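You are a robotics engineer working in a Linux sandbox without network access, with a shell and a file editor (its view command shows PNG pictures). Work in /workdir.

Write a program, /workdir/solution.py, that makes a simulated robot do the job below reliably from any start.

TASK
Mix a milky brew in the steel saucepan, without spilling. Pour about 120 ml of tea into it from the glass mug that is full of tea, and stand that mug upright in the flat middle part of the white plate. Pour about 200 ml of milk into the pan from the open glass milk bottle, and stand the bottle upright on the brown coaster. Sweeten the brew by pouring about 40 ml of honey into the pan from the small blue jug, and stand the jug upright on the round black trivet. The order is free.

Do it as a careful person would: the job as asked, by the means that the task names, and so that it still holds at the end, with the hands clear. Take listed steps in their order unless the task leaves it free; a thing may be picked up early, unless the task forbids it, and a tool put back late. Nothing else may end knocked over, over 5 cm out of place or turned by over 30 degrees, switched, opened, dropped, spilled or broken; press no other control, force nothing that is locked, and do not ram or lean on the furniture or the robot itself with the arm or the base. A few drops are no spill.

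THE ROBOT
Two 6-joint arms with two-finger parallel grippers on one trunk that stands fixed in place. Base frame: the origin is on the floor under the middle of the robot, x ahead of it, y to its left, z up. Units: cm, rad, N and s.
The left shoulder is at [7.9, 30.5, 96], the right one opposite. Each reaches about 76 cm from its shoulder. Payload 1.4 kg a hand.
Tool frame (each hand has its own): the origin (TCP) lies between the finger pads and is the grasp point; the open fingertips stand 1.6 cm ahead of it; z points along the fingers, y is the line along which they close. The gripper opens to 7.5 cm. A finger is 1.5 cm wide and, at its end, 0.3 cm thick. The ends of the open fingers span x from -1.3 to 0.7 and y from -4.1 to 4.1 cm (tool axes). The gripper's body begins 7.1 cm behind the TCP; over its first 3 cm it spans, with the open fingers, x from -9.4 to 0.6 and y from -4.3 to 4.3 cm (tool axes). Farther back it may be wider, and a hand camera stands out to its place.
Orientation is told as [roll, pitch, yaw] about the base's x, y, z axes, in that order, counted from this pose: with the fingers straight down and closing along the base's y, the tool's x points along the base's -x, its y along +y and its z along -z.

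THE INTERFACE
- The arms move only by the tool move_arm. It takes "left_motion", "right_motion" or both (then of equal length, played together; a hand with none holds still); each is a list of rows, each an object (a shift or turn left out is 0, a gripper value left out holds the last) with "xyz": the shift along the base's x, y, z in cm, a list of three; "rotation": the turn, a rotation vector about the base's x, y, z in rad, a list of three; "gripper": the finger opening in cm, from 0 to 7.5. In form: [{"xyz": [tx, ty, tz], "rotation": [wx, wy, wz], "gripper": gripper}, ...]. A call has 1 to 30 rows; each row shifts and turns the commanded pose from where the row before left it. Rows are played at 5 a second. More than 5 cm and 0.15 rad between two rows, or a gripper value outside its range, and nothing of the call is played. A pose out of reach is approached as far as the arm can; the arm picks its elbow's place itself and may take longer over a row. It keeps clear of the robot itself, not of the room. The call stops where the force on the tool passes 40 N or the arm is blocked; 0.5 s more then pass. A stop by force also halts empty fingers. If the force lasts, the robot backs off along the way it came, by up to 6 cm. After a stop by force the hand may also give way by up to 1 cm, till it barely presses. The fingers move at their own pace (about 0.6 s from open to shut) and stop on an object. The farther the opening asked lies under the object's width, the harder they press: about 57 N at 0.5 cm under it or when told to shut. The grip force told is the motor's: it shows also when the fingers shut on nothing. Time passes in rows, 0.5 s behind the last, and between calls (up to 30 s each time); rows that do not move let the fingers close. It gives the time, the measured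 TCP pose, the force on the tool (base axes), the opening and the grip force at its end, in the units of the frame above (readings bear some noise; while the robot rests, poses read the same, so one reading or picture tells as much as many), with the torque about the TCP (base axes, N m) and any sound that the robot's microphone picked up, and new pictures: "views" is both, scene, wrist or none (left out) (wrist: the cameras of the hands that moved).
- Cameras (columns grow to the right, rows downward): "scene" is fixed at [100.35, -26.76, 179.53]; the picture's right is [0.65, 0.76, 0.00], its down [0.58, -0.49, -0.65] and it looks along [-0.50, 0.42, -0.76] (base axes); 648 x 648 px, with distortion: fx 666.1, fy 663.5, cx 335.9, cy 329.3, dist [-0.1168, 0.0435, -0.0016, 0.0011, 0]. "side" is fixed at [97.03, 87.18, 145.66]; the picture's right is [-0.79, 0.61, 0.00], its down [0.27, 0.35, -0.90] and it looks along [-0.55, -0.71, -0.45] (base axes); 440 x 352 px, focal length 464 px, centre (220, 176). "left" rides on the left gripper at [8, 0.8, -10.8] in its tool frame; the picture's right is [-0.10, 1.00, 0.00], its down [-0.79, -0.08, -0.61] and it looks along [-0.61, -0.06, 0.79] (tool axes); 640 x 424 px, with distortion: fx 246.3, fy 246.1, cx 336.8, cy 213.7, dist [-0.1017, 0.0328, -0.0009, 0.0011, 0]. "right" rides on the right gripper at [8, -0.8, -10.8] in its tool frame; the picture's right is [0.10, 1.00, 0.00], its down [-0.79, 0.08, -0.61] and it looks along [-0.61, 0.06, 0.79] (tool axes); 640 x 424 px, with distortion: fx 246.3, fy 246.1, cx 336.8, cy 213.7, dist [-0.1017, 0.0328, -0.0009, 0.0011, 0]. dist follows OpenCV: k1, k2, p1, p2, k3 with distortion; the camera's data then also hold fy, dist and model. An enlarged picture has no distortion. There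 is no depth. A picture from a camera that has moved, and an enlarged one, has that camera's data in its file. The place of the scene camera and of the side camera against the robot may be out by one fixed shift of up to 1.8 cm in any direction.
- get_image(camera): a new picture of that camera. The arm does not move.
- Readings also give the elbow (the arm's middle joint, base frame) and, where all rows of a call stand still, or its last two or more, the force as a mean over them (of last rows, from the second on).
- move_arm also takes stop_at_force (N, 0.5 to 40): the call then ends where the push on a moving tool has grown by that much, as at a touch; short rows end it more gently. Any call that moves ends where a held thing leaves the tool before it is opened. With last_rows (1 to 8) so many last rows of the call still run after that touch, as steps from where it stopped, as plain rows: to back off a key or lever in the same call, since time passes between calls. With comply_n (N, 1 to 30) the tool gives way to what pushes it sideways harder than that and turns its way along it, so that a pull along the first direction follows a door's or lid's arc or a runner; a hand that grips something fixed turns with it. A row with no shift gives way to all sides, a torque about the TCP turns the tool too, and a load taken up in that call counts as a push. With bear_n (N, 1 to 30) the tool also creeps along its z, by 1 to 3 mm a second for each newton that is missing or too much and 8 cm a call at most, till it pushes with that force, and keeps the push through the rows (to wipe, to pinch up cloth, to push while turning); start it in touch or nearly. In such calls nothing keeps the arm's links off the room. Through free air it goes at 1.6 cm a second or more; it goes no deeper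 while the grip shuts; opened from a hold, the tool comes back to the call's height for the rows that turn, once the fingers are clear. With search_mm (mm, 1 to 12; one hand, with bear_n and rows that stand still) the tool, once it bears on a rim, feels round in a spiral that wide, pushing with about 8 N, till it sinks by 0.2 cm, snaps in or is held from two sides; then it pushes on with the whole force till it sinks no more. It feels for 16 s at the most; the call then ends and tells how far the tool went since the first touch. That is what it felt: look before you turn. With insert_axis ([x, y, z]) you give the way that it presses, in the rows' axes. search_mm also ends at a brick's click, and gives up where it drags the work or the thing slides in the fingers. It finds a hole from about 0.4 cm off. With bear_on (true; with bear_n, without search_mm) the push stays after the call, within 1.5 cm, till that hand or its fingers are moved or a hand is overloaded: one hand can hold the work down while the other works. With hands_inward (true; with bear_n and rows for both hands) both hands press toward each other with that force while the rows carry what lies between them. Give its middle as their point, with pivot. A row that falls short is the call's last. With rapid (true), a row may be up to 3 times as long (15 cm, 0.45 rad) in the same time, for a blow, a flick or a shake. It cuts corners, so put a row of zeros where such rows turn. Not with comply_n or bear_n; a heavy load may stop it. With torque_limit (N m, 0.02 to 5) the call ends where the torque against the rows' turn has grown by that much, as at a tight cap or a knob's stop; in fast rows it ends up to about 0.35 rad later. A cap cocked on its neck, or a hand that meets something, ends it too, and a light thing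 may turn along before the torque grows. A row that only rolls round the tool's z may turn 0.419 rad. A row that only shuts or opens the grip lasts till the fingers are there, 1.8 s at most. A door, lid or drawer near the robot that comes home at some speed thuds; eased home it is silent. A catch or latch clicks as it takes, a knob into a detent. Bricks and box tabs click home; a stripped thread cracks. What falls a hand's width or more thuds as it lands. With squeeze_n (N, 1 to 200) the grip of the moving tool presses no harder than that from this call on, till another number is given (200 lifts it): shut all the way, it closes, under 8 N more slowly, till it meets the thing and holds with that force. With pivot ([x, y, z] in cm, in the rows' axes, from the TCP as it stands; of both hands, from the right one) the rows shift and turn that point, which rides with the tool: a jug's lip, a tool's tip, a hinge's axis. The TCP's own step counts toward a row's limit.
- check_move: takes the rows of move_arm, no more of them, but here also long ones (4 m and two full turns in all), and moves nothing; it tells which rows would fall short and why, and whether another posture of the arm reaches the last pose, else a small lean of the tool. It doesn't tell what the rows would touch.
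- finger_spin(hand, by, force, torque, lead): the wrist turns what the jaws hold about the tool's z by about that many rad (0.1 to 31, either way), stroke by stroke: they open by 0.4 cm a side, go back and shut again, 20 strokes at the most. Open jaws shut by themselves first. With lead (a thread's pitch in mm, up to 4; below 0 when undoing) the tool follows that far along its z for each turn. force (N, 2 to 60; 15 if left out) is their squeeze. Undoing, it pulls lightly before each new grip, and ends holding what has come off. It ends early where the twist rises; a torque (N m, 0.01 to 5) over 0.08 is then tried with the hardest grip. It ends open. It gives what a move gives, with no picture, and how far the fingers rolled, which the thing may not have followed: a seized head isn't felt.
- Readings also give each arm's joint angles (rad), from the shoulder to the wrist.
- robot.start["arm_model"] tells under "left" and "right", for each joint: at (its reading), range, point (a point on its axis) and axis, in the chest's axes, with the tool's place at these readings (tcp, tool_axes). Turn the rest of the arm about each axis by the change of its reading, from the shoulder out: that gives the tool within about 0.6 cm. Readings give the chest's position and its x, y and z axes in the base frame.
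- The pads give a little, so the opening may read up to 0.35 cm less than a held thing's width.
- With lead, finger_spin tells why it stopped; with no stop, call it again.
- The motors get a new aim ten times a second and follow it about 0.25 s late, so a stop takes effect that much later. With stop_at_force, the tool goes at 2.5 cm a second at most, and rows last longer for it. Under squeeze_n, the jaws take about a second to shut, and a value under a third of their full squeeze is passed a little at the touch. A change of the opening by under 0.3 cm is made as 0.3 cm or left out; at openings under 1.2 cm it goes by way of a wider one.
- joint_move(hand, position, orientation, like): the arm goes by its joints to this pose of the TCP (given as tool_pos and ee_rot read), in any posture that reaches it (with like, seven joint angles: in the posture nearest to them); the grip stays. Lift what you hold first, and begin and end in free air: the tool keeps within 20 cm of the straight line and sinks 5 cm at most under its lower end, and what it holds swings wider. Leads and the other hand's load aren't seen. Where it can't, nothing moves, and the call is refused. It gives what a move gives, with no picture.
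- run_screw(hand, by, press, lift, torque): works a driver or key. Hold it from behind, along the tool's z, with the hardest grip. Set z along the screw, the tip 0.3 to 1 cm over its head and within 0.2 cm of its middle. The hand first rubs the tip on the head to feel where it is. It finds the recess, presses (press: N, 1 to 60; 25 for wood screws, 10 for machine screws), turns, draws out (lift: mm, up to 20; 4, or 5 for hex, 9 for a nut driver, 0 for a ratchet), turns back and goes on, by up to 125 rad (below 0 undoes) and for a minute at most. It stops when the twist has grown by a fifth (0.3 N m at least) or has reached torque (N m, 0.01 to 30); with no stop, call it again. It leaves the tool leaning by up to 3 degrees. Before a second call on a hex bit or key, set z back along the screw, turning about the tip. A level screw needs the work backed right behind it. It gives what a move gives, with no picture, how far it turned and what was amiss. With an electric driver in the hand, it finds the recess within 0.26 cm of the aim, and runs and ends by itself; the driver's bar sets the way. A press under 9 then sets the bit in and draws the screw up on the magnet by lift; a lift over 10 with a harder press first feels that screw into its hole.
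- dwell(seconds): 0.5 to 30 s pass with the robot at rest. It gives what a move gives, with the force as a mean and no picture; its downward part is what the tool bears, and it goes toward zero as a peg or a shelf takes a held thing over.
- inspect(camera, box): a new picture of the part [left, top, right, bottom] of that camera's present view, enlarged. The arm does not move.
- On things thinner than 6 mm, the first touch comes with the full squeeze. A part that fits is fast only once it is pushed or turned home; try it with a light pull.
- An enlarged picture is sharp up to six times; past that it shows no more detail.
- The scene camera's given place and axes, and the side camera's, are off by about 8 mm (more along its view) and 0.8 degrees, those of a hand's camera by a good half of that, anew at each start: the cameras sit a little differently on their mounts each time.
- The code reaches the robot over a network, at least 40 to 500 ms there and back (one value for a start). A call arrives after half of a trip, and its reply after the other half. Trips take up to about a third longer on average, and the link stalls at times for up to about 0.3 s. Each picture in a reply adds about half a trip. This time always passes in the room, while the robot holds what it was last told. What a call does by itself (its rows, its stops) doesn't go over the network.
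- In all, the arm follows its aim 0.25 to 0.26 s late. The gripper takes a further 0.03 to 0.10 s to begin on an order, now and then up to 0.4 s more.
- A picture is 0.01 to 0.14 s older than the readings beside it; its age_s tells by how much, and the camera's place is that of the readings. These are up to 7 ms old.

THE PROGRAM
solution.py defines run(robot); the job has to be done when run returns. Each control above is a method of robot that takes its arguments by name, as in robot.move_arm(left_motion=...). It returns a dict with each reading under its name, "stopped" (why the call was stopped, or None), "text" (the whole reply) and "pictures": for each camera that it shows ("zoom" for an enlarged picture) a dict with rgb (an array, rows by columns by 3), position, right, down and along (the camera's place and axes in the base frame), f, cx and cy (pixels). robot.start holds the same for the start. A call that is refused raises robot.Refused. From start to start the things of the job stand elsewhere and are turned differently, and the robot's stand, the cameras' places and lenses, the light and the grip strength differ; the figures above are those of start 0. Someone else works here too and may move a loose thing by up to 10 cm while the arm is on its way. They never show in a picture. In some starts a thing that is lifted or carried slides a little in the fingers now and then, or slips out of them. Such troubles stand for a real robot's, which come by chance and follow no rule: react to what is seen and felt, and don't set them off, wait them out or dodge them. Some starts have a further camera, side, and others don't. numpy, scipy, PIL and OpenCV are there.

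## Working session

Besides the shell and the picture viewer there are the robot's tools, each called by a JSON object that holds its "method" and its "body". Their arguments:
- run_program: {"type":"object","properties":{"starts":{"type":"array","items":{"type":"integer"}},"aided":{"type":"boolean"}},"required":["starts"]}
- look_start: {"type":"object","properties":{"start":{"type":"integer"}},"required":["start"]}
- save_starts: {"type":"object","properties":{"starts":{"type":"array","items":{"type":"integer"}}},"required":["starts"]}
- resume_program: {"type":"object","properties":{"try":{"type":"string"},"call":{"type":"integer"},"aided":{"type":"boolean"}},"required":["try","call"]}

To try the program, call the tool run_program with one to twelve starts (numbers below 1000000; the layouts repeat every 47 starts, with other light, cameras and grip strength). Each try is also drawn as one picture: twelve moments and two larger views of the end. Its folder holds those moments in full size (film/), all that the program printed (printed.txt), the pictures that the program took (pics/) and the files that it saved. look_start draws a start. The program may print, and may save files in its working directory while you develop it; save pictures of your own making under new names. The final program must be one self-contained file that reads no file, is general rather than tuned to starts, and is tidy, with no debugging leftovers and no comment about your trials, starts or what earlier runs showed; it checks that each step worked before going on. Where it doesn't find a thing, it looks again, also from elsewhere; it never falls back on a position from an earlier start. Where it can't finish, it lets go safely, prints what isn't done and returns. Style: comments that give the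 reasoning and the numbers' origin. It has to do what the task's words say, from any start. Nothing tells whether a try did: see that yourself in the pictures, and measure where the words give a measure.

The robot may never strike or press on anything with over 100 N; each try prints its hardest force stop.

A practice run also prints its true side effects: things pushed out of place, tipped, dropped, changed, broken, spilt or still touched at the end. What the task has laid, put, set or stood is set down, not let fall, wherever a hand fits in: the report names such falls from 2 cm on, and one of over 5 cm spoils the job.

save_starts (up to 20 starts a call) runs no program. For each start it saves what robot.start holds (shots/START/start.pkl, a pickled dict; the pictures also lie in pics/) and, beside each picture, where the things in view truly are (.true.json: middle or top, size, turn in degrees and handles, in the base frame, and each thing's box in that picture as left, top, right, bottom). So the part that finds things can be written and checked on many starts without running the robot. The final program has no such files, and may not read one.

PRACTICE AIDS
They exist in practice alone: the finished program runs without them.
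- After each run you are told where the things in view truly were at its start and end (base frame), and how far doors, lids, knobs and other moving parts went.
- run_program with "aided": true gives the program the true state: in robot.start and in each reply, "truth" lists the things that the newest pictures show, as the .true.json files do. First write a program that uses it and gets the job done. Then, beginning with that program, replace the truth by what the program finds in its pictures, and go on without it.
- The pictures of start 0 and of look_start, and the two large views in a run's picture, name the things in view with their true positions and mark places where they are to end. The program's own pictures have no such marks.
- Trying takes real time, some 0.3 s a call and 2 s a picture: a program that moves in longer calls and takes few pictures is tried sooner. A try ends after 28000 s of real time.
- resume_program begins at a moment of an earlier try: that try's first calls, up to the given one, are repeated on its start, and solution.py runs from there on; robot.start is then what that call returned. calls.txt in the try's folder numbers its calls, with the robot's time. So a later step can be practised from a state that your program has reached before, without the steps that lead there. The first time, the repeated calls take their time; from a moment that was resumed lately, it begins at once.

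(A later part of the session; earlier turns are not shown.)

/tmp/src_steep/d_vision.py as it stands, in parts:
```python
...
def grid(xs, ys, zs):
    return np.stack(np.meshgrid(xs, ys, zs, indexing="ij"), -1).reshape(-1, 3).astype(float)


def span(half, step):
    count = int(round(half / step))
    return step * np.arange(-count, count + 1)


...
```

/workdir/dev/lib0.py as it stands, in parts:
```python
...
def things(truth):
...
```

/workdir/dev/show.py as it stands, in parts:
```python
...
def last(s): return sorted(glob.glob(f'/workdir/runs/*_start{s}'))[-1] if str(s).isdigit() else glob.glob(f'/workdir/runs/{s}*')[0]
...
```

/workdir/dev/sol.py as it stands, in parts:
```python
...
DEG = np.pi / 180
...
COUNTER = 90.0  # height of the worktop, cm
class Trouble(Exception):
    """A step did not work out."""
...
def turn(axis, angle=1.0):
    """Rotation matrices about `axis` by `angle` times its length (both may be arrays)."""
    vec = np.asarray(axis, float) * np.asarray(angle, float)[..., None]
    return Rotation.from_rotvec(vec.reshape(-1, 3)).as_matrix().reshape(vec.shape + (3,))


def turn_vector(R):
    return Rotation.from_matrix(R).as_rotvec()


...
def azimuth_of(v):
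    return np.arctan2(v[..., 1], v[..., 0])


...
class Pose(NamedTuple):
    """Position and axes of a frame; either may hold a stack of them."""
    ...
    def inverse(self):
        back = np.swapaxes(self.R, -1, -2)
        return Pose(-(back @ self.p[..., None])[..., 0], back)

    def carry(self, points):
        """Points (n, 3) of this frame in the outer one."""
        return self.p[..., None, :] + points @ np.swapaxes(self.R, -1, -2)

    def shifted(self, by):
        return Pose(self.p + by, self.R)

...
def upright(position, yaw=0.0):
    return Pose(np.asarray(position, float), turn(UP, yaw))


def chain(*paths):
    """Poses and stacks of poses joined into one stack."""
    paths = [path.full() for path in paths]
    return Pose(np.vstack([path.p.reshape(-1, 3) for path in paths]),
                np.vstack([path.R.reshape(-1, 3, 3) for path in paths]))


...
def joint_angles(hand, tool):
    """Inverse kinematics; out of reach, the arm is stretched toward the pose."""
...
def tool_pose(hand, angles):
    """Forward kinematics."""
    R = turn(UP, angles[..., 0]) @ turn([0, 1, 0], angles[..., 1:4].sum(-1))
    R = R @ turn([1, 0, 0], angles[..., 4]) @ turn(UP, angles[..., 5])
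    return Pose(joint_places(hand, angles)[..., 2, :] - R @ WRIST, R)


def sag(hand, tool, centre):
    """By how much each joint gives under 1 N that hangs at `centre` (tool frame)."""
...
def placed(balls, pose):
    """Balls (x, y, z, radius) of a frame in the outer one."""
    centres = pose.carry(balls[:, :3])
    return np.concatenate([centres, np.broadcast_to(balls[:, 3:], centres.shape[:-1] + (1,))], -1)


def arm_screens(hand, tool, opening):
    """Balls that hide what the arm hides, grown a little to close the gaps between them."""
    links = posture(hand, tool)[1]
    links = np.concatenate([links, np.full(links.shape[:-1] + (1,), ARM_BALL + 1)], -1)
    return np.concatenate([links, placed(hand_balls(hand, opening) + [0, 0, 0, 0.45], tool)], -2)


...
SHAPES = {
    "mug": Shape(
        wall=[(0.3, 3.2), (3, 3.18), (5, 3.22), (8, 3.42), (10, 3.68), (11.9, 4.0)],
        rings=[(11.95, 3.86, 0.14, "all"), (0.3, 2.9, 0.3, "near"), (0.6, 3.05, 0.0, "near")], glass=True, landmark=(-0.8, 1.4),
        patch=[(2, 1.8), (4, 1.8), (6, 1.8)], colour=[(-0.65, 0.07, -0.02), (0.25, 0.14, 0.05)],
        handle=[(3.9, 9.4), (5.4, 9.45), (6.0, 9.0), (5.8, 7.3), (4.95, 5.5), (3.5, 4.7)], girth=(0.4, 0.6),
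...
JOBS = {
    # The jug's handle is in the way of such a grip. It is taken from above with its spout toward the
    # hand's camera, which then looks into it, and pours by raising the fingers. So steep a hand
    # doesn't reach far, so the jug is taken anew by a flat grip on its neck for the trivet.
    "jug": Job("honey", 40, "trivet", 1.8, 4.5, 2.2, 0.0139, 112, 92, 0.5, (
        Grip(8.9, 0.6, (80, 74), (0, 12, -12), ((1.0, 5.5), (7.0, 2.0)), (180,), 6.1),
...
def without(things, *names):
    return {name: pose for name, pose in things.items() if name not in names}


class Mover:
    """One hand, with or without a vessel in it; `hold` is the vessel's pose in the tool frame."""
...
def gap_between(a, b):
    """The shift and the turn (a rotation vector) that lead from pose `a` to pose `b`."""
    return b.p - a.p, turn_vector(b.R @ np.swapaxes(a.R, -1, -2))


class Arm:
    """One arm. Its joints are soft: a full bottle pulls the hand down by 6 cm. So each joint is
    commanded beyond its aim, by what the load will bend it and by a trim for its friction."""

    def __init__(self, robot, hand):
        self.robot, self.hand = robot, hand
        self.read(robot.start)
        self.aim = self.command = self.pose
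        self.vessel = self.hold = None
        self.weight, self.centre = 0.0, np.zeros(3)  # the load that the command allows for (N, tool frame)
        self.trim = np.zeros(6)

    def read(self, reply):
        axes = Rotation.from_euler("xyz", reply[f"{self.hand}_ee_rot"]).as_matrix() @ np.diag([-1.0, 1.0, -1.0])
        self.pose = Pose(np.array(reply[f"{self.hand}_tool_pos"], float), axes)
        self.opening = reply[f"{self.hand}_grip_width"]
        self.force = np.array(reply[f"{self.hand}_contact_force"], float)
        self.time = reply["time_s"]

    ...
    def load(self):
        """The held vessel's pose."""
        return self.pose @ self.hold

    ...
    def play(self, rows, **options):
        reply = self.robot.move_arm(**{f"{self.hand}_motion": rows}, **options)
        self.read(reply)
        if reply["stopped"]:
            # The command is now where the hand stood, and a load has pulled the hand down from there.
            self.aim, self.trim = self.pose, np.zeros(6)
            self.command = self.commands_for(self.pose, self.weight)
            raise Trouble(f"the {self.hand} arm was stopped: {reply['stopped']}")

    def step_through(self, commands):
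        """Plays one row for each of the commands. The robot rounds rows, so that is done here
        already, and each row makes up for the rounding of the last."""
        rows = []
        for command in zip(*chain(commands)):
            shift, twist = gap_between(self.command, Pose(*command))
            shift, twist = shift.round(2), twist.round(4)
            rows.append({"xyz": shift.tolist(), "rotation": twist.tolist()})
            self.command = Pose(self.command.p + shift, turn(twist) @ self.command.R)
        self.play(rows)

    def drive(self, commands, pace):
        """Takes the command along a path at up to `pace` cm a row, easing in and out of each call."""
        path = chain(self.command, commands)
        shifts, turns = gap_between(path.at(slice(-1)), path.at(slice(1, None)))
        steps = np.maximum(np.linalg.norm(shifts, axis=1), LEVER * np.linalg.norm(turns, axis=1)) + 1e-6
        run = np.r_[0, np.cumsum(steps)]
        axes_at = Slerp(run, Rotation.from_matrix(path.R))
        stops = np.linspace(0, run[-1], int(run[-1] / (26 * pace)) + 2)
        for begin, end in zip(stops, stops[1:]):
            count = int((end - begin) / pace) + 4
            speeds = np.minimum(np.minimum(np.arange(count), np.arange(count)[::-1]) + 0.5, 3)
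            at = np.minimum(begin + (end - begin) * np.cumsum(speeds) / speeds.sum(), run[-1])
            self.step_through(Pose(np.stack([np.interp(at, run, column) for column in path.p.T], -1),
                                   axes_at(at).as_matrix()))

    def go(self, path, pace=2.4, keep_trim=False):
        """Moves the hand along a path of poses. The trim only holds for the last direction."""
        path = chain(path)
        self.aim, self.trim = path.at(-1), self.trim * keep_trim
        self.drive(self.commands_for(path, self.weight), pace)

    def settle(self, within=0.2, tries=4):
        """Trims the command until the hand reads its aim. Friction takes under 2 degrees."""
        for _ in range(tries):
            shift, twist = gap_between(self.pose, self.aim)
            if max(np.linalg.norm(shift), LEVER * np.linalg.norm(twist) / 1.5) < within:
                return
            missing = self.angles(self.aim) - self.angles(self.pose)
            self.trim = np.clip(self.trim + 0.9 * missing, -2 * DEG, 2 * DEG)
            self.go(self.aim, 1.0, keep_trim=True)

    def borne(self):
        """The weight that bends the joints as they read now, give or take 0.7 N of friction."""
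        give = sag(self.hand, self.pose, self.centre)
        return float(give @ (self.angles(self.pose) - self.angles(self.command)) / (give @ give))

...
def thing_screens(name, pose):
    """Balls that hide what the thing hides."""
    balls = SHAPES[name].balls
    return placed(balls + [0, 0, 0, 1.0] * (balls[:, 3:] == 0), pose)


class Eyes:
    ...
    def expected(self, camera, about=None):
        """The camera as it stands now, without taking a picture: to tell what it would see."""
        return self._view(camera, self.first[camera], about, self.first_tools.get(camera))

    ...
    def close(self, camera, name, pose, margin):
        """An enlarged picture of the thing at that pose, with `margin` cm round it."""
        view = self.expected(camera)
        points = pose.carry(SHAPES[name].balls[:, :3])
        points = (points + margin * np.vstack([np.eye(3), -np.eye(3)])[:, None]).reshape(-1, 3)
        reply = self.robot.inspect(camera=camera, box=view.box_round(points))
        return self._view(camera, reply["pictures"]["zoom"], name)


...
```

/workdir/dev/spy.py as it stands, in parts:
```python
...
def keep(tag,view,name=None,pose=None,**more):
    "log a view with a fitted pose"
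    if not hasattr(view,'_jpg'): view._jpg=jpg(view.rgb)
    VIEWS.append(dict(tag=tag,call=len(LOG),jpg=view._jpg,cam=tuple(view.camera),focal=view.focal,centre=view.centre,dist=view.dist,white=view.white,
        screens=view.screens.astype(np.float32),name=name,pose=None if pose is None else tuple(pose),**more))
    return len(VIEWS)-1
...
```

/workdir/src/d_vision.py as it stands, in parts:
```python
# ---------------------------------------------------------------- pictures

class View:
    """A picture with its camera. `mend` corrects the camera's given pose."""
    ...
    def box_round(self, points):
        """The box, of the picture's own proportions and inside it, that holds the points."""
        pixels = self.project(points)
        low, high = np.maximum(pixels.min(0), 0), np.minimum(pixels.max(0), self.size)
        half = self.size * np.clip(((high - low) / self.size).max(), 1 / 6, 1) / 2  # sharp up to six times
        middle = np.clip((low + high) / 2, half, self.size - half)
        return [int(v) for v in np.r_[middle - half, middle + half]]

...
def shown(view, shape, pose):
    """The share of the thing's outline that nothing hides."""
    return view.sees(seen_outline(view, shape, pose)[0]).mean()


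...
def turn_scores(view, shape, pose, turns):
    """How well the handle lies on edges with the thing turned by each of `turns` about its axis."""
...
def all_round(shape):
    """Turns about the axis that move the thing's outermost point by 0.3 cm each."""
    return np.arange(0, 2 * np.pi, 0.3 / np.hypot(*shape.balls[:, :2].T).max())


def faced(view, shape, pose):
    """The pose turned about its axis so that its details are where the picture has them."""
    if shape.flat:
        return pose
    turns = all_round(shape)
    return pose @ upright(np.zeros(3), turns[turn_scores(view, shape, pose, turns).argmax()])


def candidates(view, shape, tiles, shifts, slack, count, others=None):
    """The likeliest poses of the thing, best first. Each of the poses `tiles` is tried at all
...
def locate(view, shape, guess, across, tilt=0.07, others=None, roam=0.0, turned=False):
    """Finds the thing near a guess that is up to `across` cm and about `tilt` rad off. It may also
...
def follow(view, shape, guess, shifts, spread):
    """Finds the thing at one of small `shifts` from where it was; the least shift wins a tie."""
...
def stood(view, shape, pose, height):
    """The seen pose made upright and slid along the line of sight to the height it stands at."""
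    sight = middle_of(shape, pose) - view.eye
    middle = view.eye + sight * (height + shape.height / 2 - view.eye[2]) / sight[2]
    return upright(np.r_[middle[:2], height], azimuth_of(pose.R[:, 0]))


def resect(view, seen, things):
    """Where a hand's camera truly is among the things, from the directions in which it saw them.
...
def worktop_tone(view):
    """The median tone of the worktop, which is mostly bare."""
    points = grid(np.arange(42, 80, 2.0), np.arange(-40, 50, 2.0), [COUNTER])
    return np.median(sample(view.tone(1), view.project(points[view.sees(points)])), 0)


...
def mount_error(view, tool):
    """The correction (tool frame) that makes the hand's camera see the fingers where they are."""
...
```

View /workdir/viz/m.png

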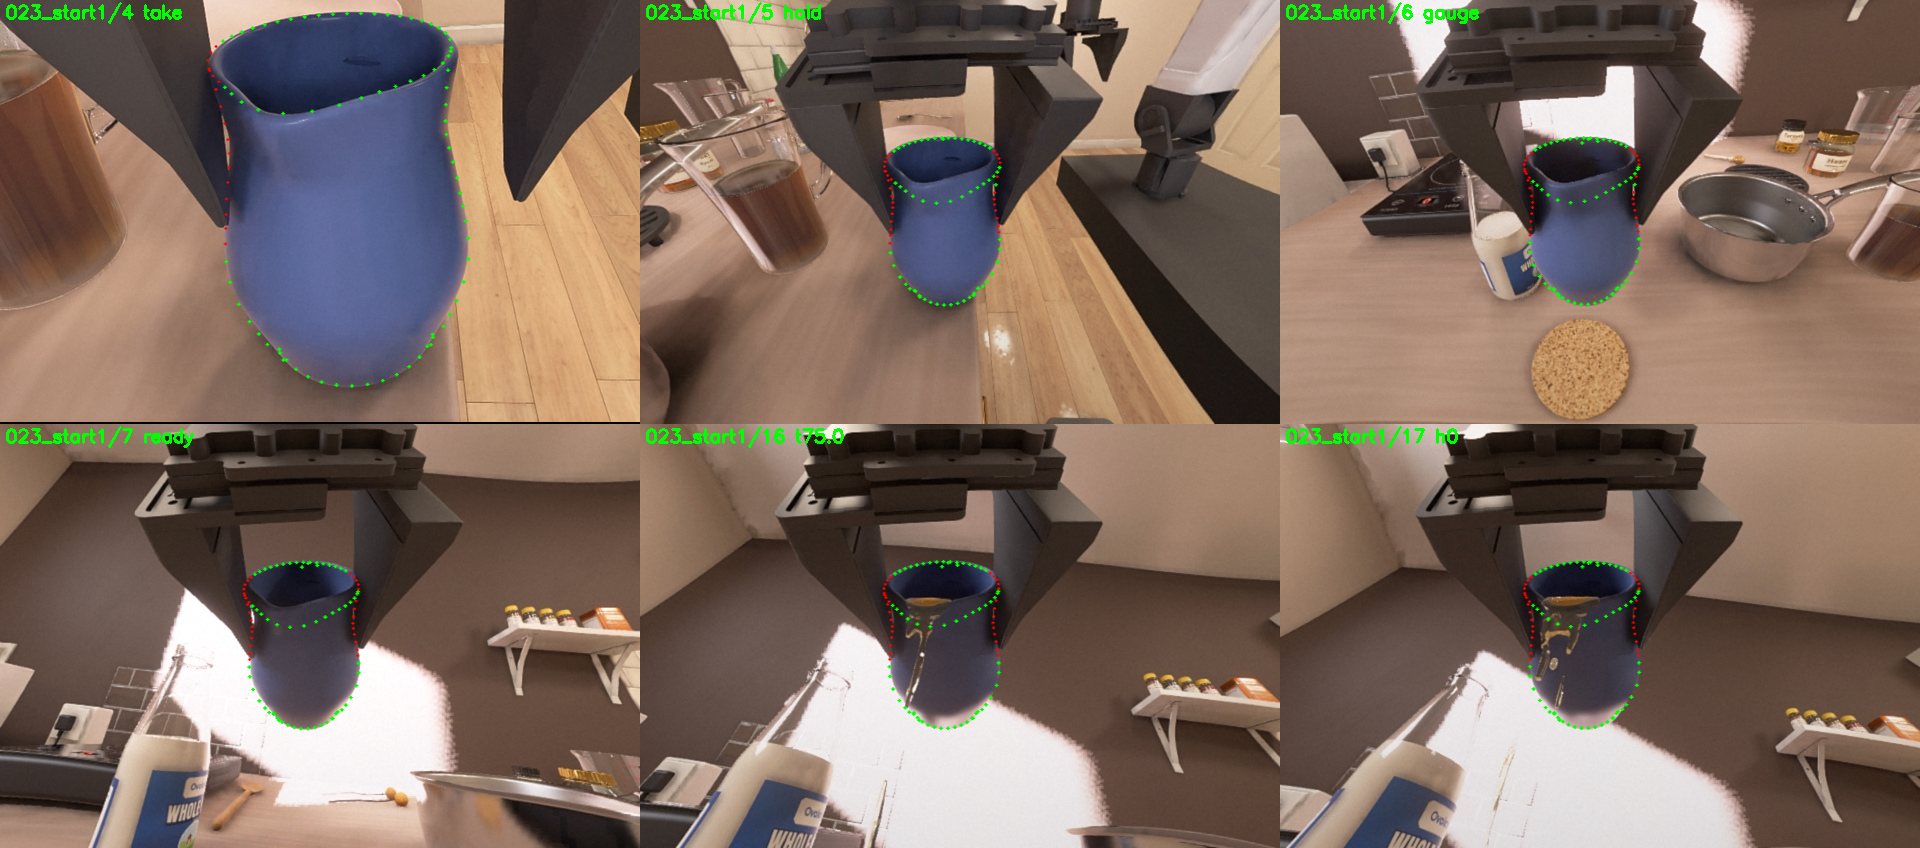

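```bash
cd /workdir/dev; export OMP_NUM_THREADS=1 OPENBLAS_NUM_THREADS=1; cp ../src/g_cook.py old_g_cook.py; cp ../src/f_robot.py old_f_robot.py
cat > ../src/f_robot.py <<'E'


# ---------------------------------------------------------------- driving the arms

LEVER = 17.0  # a turn of the hand counts as the way of a point this far from its axis, cm


def gap_between(a, b):
    """The shift and the turn (a rotation vector) that lead from pose `a` to pose `b`."""
    return b.p - a.p, turn_vector(b.R @ np.swapaxes(a.R, -1, -2))


class Arm:
    """One arm. Its joints are soft: a full bottle pulls the hand down by 6 cm. So each joint is
    commanded beyond its aim, by what the load will bend it and by a trim for its friction.
    `reading` and `command` are in the robot's terms; `pose` and `aim` are mended by what the
    hand's camera has shown of the reading's error."""

    def __init__(self, robot, hand):
        self.robot, self.hand = robot, hand
        self.offset, self.skew = np.zeros(3), np.eye(3)  # that error: base frame, tool frame
        self.read(robot.start)
        self.aim = self.command = self.pose
        self.vessel = self.hold = None
        self.weight, self.centre = 0.0, np.zeros(3)  # the load that the command allows for (N, tool frame)
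        self.trim = np.zeros(6)

    def read(self, reply):
        axes = Rotation.from_euler("xyz", reply[f"{self.hand}_ee_rot"]).as_matrix() @ np.diag([-1.0, 1.0, -1.0])
        self.reading = Pose(np.array(reply[f"{self.hand}_tool_pos"], float), axes)
        self.opening = reply[f"{self.hand}_grip_width"]
        self.time = reply["time_s"]  # DEV

    @property
    def pose(self):
        return Pose(self.reading.p + self.offset, self.reading.R @ self.skew)

    def mend(self, twist, shift):
        """Takes note that the hand is truly turned by `twist` and shifted by `shift` from its pose."""
        own = self.pose.R.T @ twist @ self.pose.R
        self.offset, self.skew = self.offset + shift, self.skew @ own
        self.aim = Pose(self.aim.p + shift, self.aim.R @ own)

    def mover(self):
        return Mover(self.hand, self.vessel, self.hold, self.opening)

    def load(self):
        """The held vessel's pose."""
        return self.pose @ self.hold

    def angles(self, tool):
        return joint_angles(self.hand, Pose(tool.p - self.offset, tool.R @ self.skew.T))

    def commands_for(self, path, weights):
        lead = self.trim - np.asarray(weights)[..., None] * sag(self.hand, path, self.centre)
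        return tool_pose(self.hand, self.angles(path) + lead)

    def play(self, rows, **options):
        reply = self.robot.move_arm(**{f"{self.hand}_motion": rows}, **options)
        self.read(reply)
        if reply["stopped"]:
            # The command is now where the hand stood, and a load has pulled the hand down from there.
            self.weight *= self.opening > EMPTY
            self.aim, self.trim = self.pose, np.zeros(6)
            self.command = self.commands_for(self.pose, self.weight)
            raise Trouble(f"the {self.hand} arm was stopped: {reply['stopped']}")
        if self.vessel and self.opening < EMPTY:
            self.weight = 0.0
            raise Trouble(f"the {self.vessel} slipped out of the {self.hand} hand")

    def step_through(self, commands):
        """Plays one row for each of the commands. The robot rounds rows, so that is done here
        already, and each row makes up for the rounding of the last."""
        rows = []
        for command in zip(*chain(commands)):
            shift, twist = gap_between(self.command, Pose(*command))
            shift *= min(1, 4.9 / (np.linalg.norm(shift) + 1e-9))
            twist *= min(1, 0.148 / (np.linalg.norm(twist) + 1e-9))
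            shift, twist = shift.round(2), twist.round(4)
            rows.append({"xyz": shift.tolist(), "rotation": twist.tolist()})
            self.command = Pose(self.command.p + shift, turn(twist) @ self.command.R)
        self.play(rows)

    def drive(self, commands, pace):
        """Takes the command along a path at up to `pace` cm a row, easing in and out of each call."""
        path = chain(self.command, commands)
        shifts, turns = gap_between(path.at(slice(-1)), path.at(slice(1, None)))
        steps = np.maximum(np.linalg.norm(shifts, axis=1), LEVER * np.linalg.norm(turns, axis=1)) + 1e-6
        run = np.r_[0, np.cumsum(steps)]
        axes_at = Slerp(run, Rotation.from_matrix(path.R))
        stops = np.linspace(0, run[-1], int(run[-1] / (26 * pace)) + 2)
        for begin, end in zip(stops, stops[1:]):
            count = int((end - begin) / pace) + 4
            speeds = np.minimum(np.minimum(np.arange(count), np.arange(count)[::-1]) + 0.5, 3)
            at = np.minimum(begin + (end - begin) * np.cumsum(speeds) / speeds.sum(), run[-1])
            self.step_through(Pose(np.stack([np.interp(at, run, column) for column in path.p.T], -1),
                                   axes_at(at).as_matrix()))

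    def go(self, path, pace=2.4, keep_trim=False):
        """Moves the hand along a path of poses. The trim only holds for the last direction."""
        path = chain(path)
        self.aim, self.trim = path.at(-1), self.trim * keep_trim
        self.drive(self.commands_for(path, self.weight), pace)

    def settle(self, within=0.2, tries=4):
        """Trims the command until the hand reads its aim. Friction takes under 2 degrees."""
        for _ in range(tries):
            shift, twist = gap_between(self.pose, self.aim)
            if max(np.linalg.norm(shift), LEVER * np.linalg.norm(twist) / 1.5) < within:
                return
            missing = self.angles(self.aim) - self.angles(self.pose)
            self.trim = np.clip(self.trim + 0.9 * missing, -2 * DEG, 2 * DEG)
            self.go(self.aim, 1.0, keep_trim=True)

    def borne(self):
        """The weight that bends the joints as they read now, give or take 0.7 N of friction."""
        give = sag(self.hand, self.pose, self.centre)
        return float(give @ (self.angles(self.pose) - joint_angles(self.hand, self.command)) / (give @ give))

    def grip(self, opening):
        self.play([{"gripper": float(opening)}, {}, {}, {}])

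    def wait(self, seconds):
        self.read(self.robot.dwell(seconds=seconds))


# ---------------------------------------------------------------- looking

SURE = 0.7  # from this verdict of judge on, a thing counts as found; bare worktop gets under 0.4


def thing_screens(name, pose):
    """Balls that hide what the thing hides."""
    balls = SHAPES[name].balls
    return placed(balls + [0, 0, 0, 1.0] * (balls[:, 3:] == 0), pose)


class Eyes:
    """Takes pictures, with the cameras' errors mended and what hides things marked, and keeps
    the map `things`: the pose of each thing that stands on the worktop."""

    def __init__(self, robot, arms):
        self.robot, self.arms, self.things = robot, arms, {}
        self.first = dict(robot.start["pictures"])
        self.fixed = ["scene"]  # the fixed cameras that agree with the map
        self.mends = {name: upright(np.zeros(3)) for name in self.first}  # a hand's is in its tool frame
        self.whites = {name: worktop_tone(View(picture)) for name, picture in self.first.items() if name not in arms}
        self.first_readings = {hand: arm.reading for hand, arm in arms.items()}

    def _view(self, camera, picture, about, reading=None):
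        mend = self.mends[camera]
        if camera in self.arms:
            mend = self.arms[camera].pose @ mend @ (reading or self.arms[camera].reading).inverse()
        view = View(picture, mend)
        view.white = self.whites.get(camera, view.white)
        return self.screened(view, about)

    def screened(self, view, about):
        """The view with all that may hide the thing `about` marked."""
        screens = [arm_screens(hand, arm.pose, arm.opening) for hand, arm in self.arms.items()]
        solid = dict(self.things, **{arm.vessel: arm.load() for arm in self.arms.values() if arm.vessel})
        screens += [thing_screens(name, pose) for name, pose in solid.items() if name != about and not SHAPES[name].flat]
        screens, view = np.vstack(screens), copy.copy(view)
        # A camera can't be hidden by its own housing and stalk.
        view.screens = screens[np.linalg.norm(screens[:, :3] - view.eye, axis=1) > screens[:, 3] + 2.5]
        return view

    def expected(self, camera, about=None):
        """The camera as it stands now, without taking a picture: to tell what it would see."""
        return self._view(camera, self.first[camera], about, self.first_readings.get(camera))

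    def shows(self, camera, name):
        return shown(self.expected(camera, name), SHAPES[name], self.things[name])

    def wide(self, camera, about=None):
        return self._view(camera, self.robot.get_image(camera=camera)["pictures"][camera], about)

    def close(self, camera, name, pose, margin):
        """An enlarged picture of the thing at that pose, with `margin` cm round it."""
        points = pose.carry(SHAPES[name].balls[:, :3])
        points = (points + margin * np.vstack([np.eye(3), -np.eye(3)])[:, None]).reshape(-1, 3)
        reply = self.robot.inspect(camera=camera, box=self.expected(camera).box_round(points))
        return self._view(camera, reply["pictures"]["zoom"], name)

    def height_at(self, name, place):
        """The height at which the thing stands there: a vessel may stand on its mat."""
        job = JOBS.get(name)
        if job and job.mat in self.things and np.hypot(*(place - self.things[job.mat].p)[:2]) < SHAPES[job.mat].width:
            return COUNTER + job.seat
        return COUNTER

    def verify(self, camera, name, guess, across):
        """The thing's pose by an enlarged picture, and how sure that is."""
        view, shape = self.close(camera, name, guess, across + 1), SHAPES[name]
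        pose, sure = locate(view, shape, guess, across, 0.015, turned=not shape.glass)
        pose = faced(view, shape, pose) if shape.labels else pose
        keep("verify " + camera, view, name, pose, sure=sure)  # DEV
        return stood(view, shape, pose, self.height_at(name, pose.p)), sure

    def search(self, view, camera, name, around=None):
        """Looks for the thing all over the worktop within reach, or up to 12 cm `around` a pose.
        The likeliest places in the wide picture are checked in enlarged ones. Tells if it is found."""
        view, best = self.screened(view, name), (None, SURE)
        places = grid([40, 54, 68, 82], np.arange(-63, 78, 14), [COUNTER])
        if around is not None:
            places = grid([-6.5, 6.5], [-6.5, 6.5], [COUNTER]) + around.p * [1, 1, 0]
        tiles = [upright(place, 0.0 if around is None else azimuth_of(around.R[:, 0])) for place in places]
        others = without(self.things, name, *[job.mat for vessel, job in JOBS.items() if vessel == name],
                         *[vessel for vessel, job in JOBS.items() if job.mat == name])
        for guess in candidates(view, SHAPES[name], tiles, grid(span(7, 0.5), span(7, 0.5), [0]), 0.3, 4, others):
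            if shown(view, SHAPES[name], guess) > 0.4:
                best = max(best, self.verify(camera, name, guess, 1.5), key=lambda pair: pair[1])
            if best[1] > SURE + 0.2:
                break
        if best[0] is not None:
            self.things[name] = best[0]
        return best[0] is not None

    def search_missing(self, camera):
        """The things that stand out most come first, as each one found rules its place out."""
        held = [arm.vessel for arm in self.arms.values()]
        missing = [name for name in ("trivet", "plate", "pan", "jug", "bottle", "coaster", "mug")
                   if name not in self.things and name not in held]
        view = self.wide(camera) if missing else None
        for name in missing:
            self.search(view, camera, name)

    def resected(self, view, tilt):
        """The turn and shift by which the view's camera is truly off, going by the things on the map."""
        seen = {}
        for name, pose in self.things.items():
            own = self.screened(view, name)
            if shown(own, SHAPES[name], pose) > 0.4:
                found, sure = locate(own, SHAPES[name], pose, 6, tilt)
                if sure > SURE:
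                    seen[name] = found
        print("resect by", list(seen))  # DEV
        keep("resect", view, None, None, seen={n: tuple(p) for n, p in seen.items()}, things={n: tuple(p) for n, p in self.things.items()})  # DEV
        return resect(view, seen, self.things) if len(seen) >= 3 else None

    def calibrate_hand(self, arm):
        """Mends the camera's mount by the fingers and the hand's axes by the things. Gives the
        shift of the map against the arm's reading, or None if too few things are in view."""
        arm.mend(arm.reading.R @ arm.pose.R.T, -arm.offset)
        self.mends[arm.hand] = upright(np.zeros(3))
        picture = self.robot.get_image(camera=arm.hand)["pictures"][arm.hand]
        self.whites[arm.hand] = worktop_tone(self._view(arm.hand, picture, None))
        self.mends[arm.hand] = mount_error(View(picture), arm.pose)
        view = self._view(arm.hand, picture, None)
        error = self.resected(view, 0.05)
        if error is None:
            return None
        twist, shift = error
        print("hand", arm.hand, turn_vector(twist) / DEG, shift, view.eye - arm.pose.p)  # DEV
        arm.mend(twist, shift + (np.eye(3) - twist) @ (view.eye - arm.pose.p))
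        return shift

    def calibrate_side(self):
        if "side" in self.first and "side" not in self.fixed:
            view = self.wide("side")
            error = self.resected(view, 0.015)
            if error is not None:
                twist, shift = error
                self.mends["side"] = Pose(view.eye + shift - twist @ view.eye, twist)
                self.fixed.append("side")

    def shift_map(self, by):
        for name, pose in self.things.items():
            self.things[name] = pose.shifted(by)
        for camera in self.fixed:
            self.mends[camera] = self.mends[camera].shifted(by)
        for arm in self.arms.values():
            arm.mend(np.eye(3), by)

    def face(self, name, cameras):
        """Settles how the thing is turned. Glass may mislead one view, so the views' scores are summed."""
        shape, pose = SHAPES[name], self.things[name]
        turns = all_round(shape)
        scores = np.zeros(len(turns))
        for camera in cameras:
            if self.shows(camera, name) > 0.4:
                view = self.close(camera, name, pose, 5)
                found, sure = locate(view, shape, pose, 1.5, 0.015)
                if sure > SURE - 0.15:
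                    scores += turn_scores(view, shape, Pose(found.p, pose.R), turns)
        self.things[name] = pose @ upright(np.zeros(3), turns[scores.argmax()])

    def refresh(self):
        """Checks the map against the fixed cameras. Gives the things that aren't where they were;
        those that aren't found nearby are taken off the map."""
        views, changed = {}, []
        for name, pose in list(self.things.items()):
            camera = next((camera for camera in self.fixed if self.shows(camera, name) > 0.5), None)
            if camera is None:
                continue
            views[camera] = views.get(camera) or self.wide(camera)
            view = self.screened(views[camera], name)
            found, sure = follow(view, SHAPES[name], pose, grid(span(1, 0.1), span(1, 0.1), [0]),
                                 [0.2, 0.2, 0.01, 0.005, 0.005, 0.03], details=not SHAPES[name].glass)
            if sure > SURE and np.linalg.norm(found.p - pose.p) < 0.7:
                continue
            print("doubt", name, camera, round(sure, 2), found.p - pose.p, round(self.shows(camera, name), 2))  # DEV
            found, sure = self.verify(camera, name, pose, 1.5)
            if sure > SURE - 0.1 and np.linalg.norm(found.p - pose.p) < 1.0:
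                continue
            changed.append(name)
            if not self.search(view, camera, name, pose):
                self.lost[name] = self.things.pop(name)
        return changed
E
grep -n "def mount_error" -A7 ../src/d_vision.py
```

```text
340:def mount_error(view, tool):
341-    """The correction (tool frame) that makes the hand's camera see the fingers where they are."""
342-    shifts = grid(*[span(1.5, 0.1)] * 3)
343-    scores = match(view, *seen_outline(view, Fingers(), tool), shifts, 0.08) - 0.02 * (shifts ** 2).sum(1)
344-    seen, share = fit(view, Fingers(), tool.shifted(shifts[scores.argmax()]), [0.4] * 3 + [0.005] * 3, 0.15)
345-    return seen.inverse() @ tool, share
346-
347-
```

```bash
cd /workdir; ls; wc -l src/*.py; cat src/a_head.py src/b_arm.py
```

```text
dev
pics
runs
shots
solution.py
src
start0
viz
  108 src/a_head.py
  146 src/b_arm.py
  243 src/c_shapes.py
  347 src/d_vision.py
   34 src/d_x.py
  283 src/e_plan.py
  309 src/f_robot.py
   86 src/g_cook.py
 1556 total
"""Pours tea, milk and honey into the saucepan and stands each vessel on its mat."""

import copy
import itertools
from typing import NamedTuple

import cv2
import numpy as np
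from scipy.integrate import cumulative_trapezoid
from scipy.interpolate import PchipInterpolator
from scipy.ndimage import distance_transform_edt
from scipy.optimize import least_squares
from scipy.spatial.transform import Rotation, Slerp

DEG = np.pi / 180
UP = np.array([0.0, 0.0, 1.0])
COUNTER = 90.0  # height of the worktop, cm


class Trouble(Exception):
    """A step did not work out."""


# ---------------------------------------------------------------- geometry

def unit(v):
    return v / (np.linalg.norm(v, axis=-1, keepdims=True) + 1e-12)


def turn(axis, angle=1.0):
    """Rotation matrices about `axis` by `angle` times its length (both may be arrays)."""
    vec = np.asarray(axis, float) * np.asarray(angle, float)[..., None]
    return Rotation.from_rotvec(vec.reshape(-1, 3)).as_matrix().reshape(vec.shape + (3,))


def turn_vector(R):
    return Rotation.from_matrix(R).as_rotvec()


def heading(azimuth):
    a = np.asarray(azimuth, float)
    return np.stack([np.cos(a), np.sin(a), 0 * a], -1)


def azimuth_of(v):
    return np.arctan2(v[..., 1], v[..., 0])


def wrap(angle):
    return (angle + np.pi) % (2 * np.pi) - np.pi


def grid(xs, ys, zs):
    return np.stack(np.meshgrid(xs, ys, zs, indexing="ij"), -1).reshape(-1, 3).astype(float)


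def span(half, step):
    count = int(round(half / step))
    return step * np.arange(-count, count + 1)


def spline(points, count):
    """`count` evenly spaced points on a smooth curve through the given ones."""
    points = np.array(points, float)
    run = np.r_[0, np.cumsum(np.linalg.norm(np.diff(points, axis=0), axis=1))]
    return PchipInterpolator(run, points)(np.linspace(0, run[-1], count))


class Pose(NamedTuple):
    """Position and axes of a frame; either may hold a stack of them."""
    p: np.ndarray
    R: np.ndarray

    def __matmul__(self, other):
        return Pose(self.p + (self.R @ other.p[..., None])[..., 0], self.R @ other.R)

    def inverse(self):
        back = np.swapaxes(self.R, -1, -2)
        return Pose(-(back @ self.p[..., None])[..., 0], back)

    def carry(self, points):
        """Points (n, 3) of this frame in the outer one."""
        return self.p[..., None, :] + points @ np.swapaxes(self.R, -1, -2)

    def shifted(self, by):
        return Pose(self.p + by, self.R)

    def full(self):
        """The same with both members spread to one stack shape."""
        shape = np.broadcast_shapes(self.p.shape[:-1], self.R.shape[:-2])
        return Pose(np.broadcast_to(self.p, shape + (3,)), np.broadcast_to(self.R, shape + (3, 3)))

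    def at(self, index):
        p, R = self.full()
        return Pose(p[index], R[index])


def upright(position, yaw=0.0):
    return Pose(np.asarray(position, float), turn(UP, yaw))


def chain(*paths):
    """Poses and stacks of poses joined into one stack."""
    paths = [path.full() for path in paths]
    return Pose(np.vstack([path.p.reshape(-1, 3) for path in paths]),
                np.vstack([path.R.reshape(-1, 3, 3) for path in paths]))


# ---------------------------------------------------------------- the arm's build
# Lengths and limits are those of robot.start["arm_model"] with its joints turned to zero.

SIDE = {"left": 1.0, "right": -1.0}
UPPER_ARM, FOREARM, FOREARM_BEND, WRIST_LINK = 26.4, 25.22, 0.240, 7.4
WRIST = np.array([-4.4, 0.0, -16.63])  # where the last two joint axes cross, tool frame
LIMITS = np.array([[-2.5, -1.536, 0.035, -1.536, -1.536, -2.059],
                   [2.5, 2.059, 3.054, 1.536, 1.536, 2.059]])
STIFFNESS = np.array([8000, 8000, 8000, 1000, 1000, 1000])  # N cm per rad, measured under load
OPEN = 7.5
PARKED = 75 * DEG  # an idle arm swings this far outward, where it hides nothing


def shoulder(hand):
    """The point of the first joint's axis at shoulder height."""
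    return np.array([6.0, 30.0 * SIDE[hand], 96.0])


def tool_axes(azimuth, pitch):
    """Fingers toward `azimuth`, `pitch` below the level, closing level, camera underneath."""
    return turn(UP, azimuth) @ turn([0, 1, 0], np.pi / 2 + pitch)


def joint_angles(hand, tool):
    """Inverse kinematics; out of reach, the arm is stretched toward the pose."""
    p, R = tool.full()
    wrist = p + R @ WRIST - shoulder(hand)
    swing = azimuth_of(wrist)
    M = turn(UP, -swing) @ R
    pitch = np.arctan2(M[..., 0, 2], M[..., 2, 2]) % (2 * np.pi)
    x = np.hypot(wrist[..., 0], wrist[..., 1]) - 2 - WRIST_LINK * np.sin(pitch)
    z = wrist[..., 2] - WRIST_LINK * np.cos(pitch)
    bend = np.arccos(np.clip((x * x + z * z - UPPER_ARM ** 2 - FOREARM ** 2) / (2 * UPPER_ARM * FOREARM), -1, 1))
    lift = np.arctan2(x, z) - np.arctan2(FOREARM * np.sin(bend), UPPER_ARM + FOREARM * np.cos(bend))
    elbow = bend + FOREARM_BEND
    return np.stack([swing, lift, elbow, pitch - lift - elbow, np.arcsin(np.clip(-M[..., 1, 2], -1, 1)),
                     np.arctan2(M[..., 1, 0], M[..., 1, 1])], -1)


def joint_places(hand, angles):
    """The elbow, the first joint of the wrist, and the point where its last two axes cross."""
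    slants = np.cumsum(angles[..., 1:4], -1) - [0, FOREARM_BEND, 0]
    outward = heading(angles[..., :1])
    links = outward * np.sin(slants)[..., None] + UP * np.cos(slants)[..., None]
    return shoulder(hand) + 2 * outward + np.cumsum(links * [[UPPER_ARM], [FOREARM], [WRIST_LINK]], -2)


def tool_pose(hand, angles):
    """Forward kinematics."""
    R = turn(UP, angles[..., 0]) @ turn([0, 1, 0], angles[..., 1:4].sum(-1))
    R = R @ turn([1, 0, 0], angles[..., 4]) @ turn(UP, angles[..., 5])
    return Pose(joint_places(hand, angles)[..., 2, :] - R @ WRIST, R)


def sag(hand, tool, centre):
    """By how much each joint gives under 1 N that hangs at `centre` (tool frame)."""
    tool, angles = tool.full(), joint_angles(hand, tool)
    elbow, wrist, cross = np.moveaxis(joint_places(hand, angles), -2, 0)
    across, first = heading(angles[..., 0] + np.pi / 2), shoulder(hand) + 2 * heading(angles[..., 0])
    axes = np.stack([0 * across + UP, across, across, across, np.cross(across, unit(cross - wrist)), tool.R[..., 2]], -2)
    levers = (tool.p + tool.R @ centre)[..., None, :] - np.stack([first, first, elbow, wrist, cross, cross], -2)
    return -np.cross(axes, levers)[..., 2] / STIFFNESS


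def posture(hand, tool):
    """The room left to the arm's limits (cm; below zero the pose is out of reach), and the
    centres of balls that cover the arm from the wrist to the shoulder."""
    angles = joint_angles(hand, tool)
    elbow, wrist, cross = np.moveaxis(joint_places(hand, angles), -2, 0)
    missed = np.linalg.norm(tool.p + tool.R @ WRIST - cross, axis=-1)
    stretch = np.linalg.norm(wrist - shoulder(hand) - 2 * heading(angles[..., 0]), axis=-1) + missed
    # A joint's room counts as the way that a point 22 cm from its axis could still go. With the
    # wrist under 9 cm from the first axis, that joint would have to whip round.
    room = np.minimum.reduce([22 * np.minimum(angles - LIMITS[0], LIMITS[1] - angles).min(-1),
                              1.5 * (UPPER_ARM + FOREARM - stretch),
                              np.linalg.norm((cross - shoulder(hand))[..., :2], axis=-1) - 9])
    yaw_motor = cross + 6 * np.cross(unit(cross - wrist), heading(angles[..., 0] + np.pi / 2))
    balls = [yaw_motor] + [wrist + (elbow - wrist) * t for t in np.linspace(0, 1, 6)]
    balls += [elbow + (shoulder(hand) - elbow) * t for t in (0.25, 0.5, 0.75)]
    return room, np.stack(balls, -2)


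ARM_BALL = 3.8  # radius of those balls


def hand_balls(hand, opening):
    """Balls (x, y, z, radius; tool frame) that cover the hand, measured in pictures of it.
    The fingers are triangular plates that thicken from 0.3 cm at the tip to 2.3 cm."""
    balls = []
    for z, top, thick in [(1.2, -0.7, 0.4), (0, -1.8, 0.5), (-1.2, -2.7, 0.7), (-2.4, -3.5, 1.1),
                          (-3.8, -4.9, 1.6), (-5.8, -8.5, 2.3)]:
        r = thick / 2
        for x in np.linspace(0.7 - r, top + r, int((0.7 - top) / (1 + r)) + 2):
            balls += [(x, side * (opening / 2 + r), z, r) for side in (-1, 1)]
    balls += [(x, y, -8.1, 1.0) for x in np.linspace(-0.4, -8.4, 5) for y in np.linspace(-3.3, 3.3, 5)]
    balls += [(-4.4, 0, z, 3.0) for z in (-11.5, -14.5, -17.5, -20.5)]
    balls += [(x, 0.09 * x * SIDE[hand], -11.9, 0.7) for x in (0, 1.6, 3.2, 4.8, 6.4)]  # camera stalk
    balls += [(8.65, 0.8 * SIDE[hand], -11.6, 1.5)]  # camera
    return np.array(balls)


def sweep(hand, start, end, count=12):
    """Tool poses from `start` to `end` on an arc about the shoulder. Two poses that hold a
    vessel upright differ by a turn about the vertical, so it stays upright between them."""
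    t = np.linspace(0, 1, count)
    polar, axes = [], []
    for pose in (start, end):
        wrist = pose.p + pose.R @ WRIST - shoulder(hand)
        polar.append(np.array([azimuth_of(wrist), np.hypot(*wrist[:2]), wrist[2]]))
        axes.append(turn(UP, -polar[-1][0]) @ pose.R)
    swing, radius, height = (polar[0] + (polar[1] - polar[0]) * t[:, None]).T
    R = turn(UP, swing) @ turn(turn_vector(axes[1] @ axes[0].T), t) @ axes[0]
    return Pose(shoulder(hand) + heading(swing) * radius[:, None] + UP * height[:, None] - R @ WRIST, R)


def line(start, end, count=6):
    """Tool poses on the straight line from `start` to `end`."""
    t = np.linspace(0, 1, count)
    return Pose(start.p + (end.p - start.p) * t[:, None], turn(turn_vector(end.R @ start.R.T), t) @ start.R)


def placed(balls, pose):
    """Balls (x, y, z, radius) of a frame in the outer one."""
    centres = pose.carry(balls[:, :3])
    return np.concatenate([centres, np.broadcast_to(balls[:, 3:], centres.shape[:-1] + (1,))], -1)


def arm_screens(hand, tool, opening):
    """Balls that hide what the arm hides, grown a little to close the gaps between them."""
    links = posture(hand, tool)[1]
    links = np.concatenate([links, np.full(links.shape[:-1] + (1,), ARM_BALL + 1)], -1)
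    return np.concatenate([links, placed(hand_balls(hand, opening) + [0, 0, 0, 0.45], tool)], -2)


def hanging(hand, swing):
    """The arm folded behind the worktop's edge with its fingers down, swung outward by `swing`."""
    swing *= SIDE[hand]
    return Pose(shoulder(hand) + 20 * heading(swing) + 4 * UP, tool_axes(swing, 90 * DEG))


def lookout(hand):
    """High over the worktop's edge, from where the hand's camera overlooks all within reach."""
    swing = -8 * DEG * SIDE[hand]
    return Pose(shoulder(hand) + 24 * heading(swing) + 18 * UP, tool_axes(swing, 52 * DEG))
```

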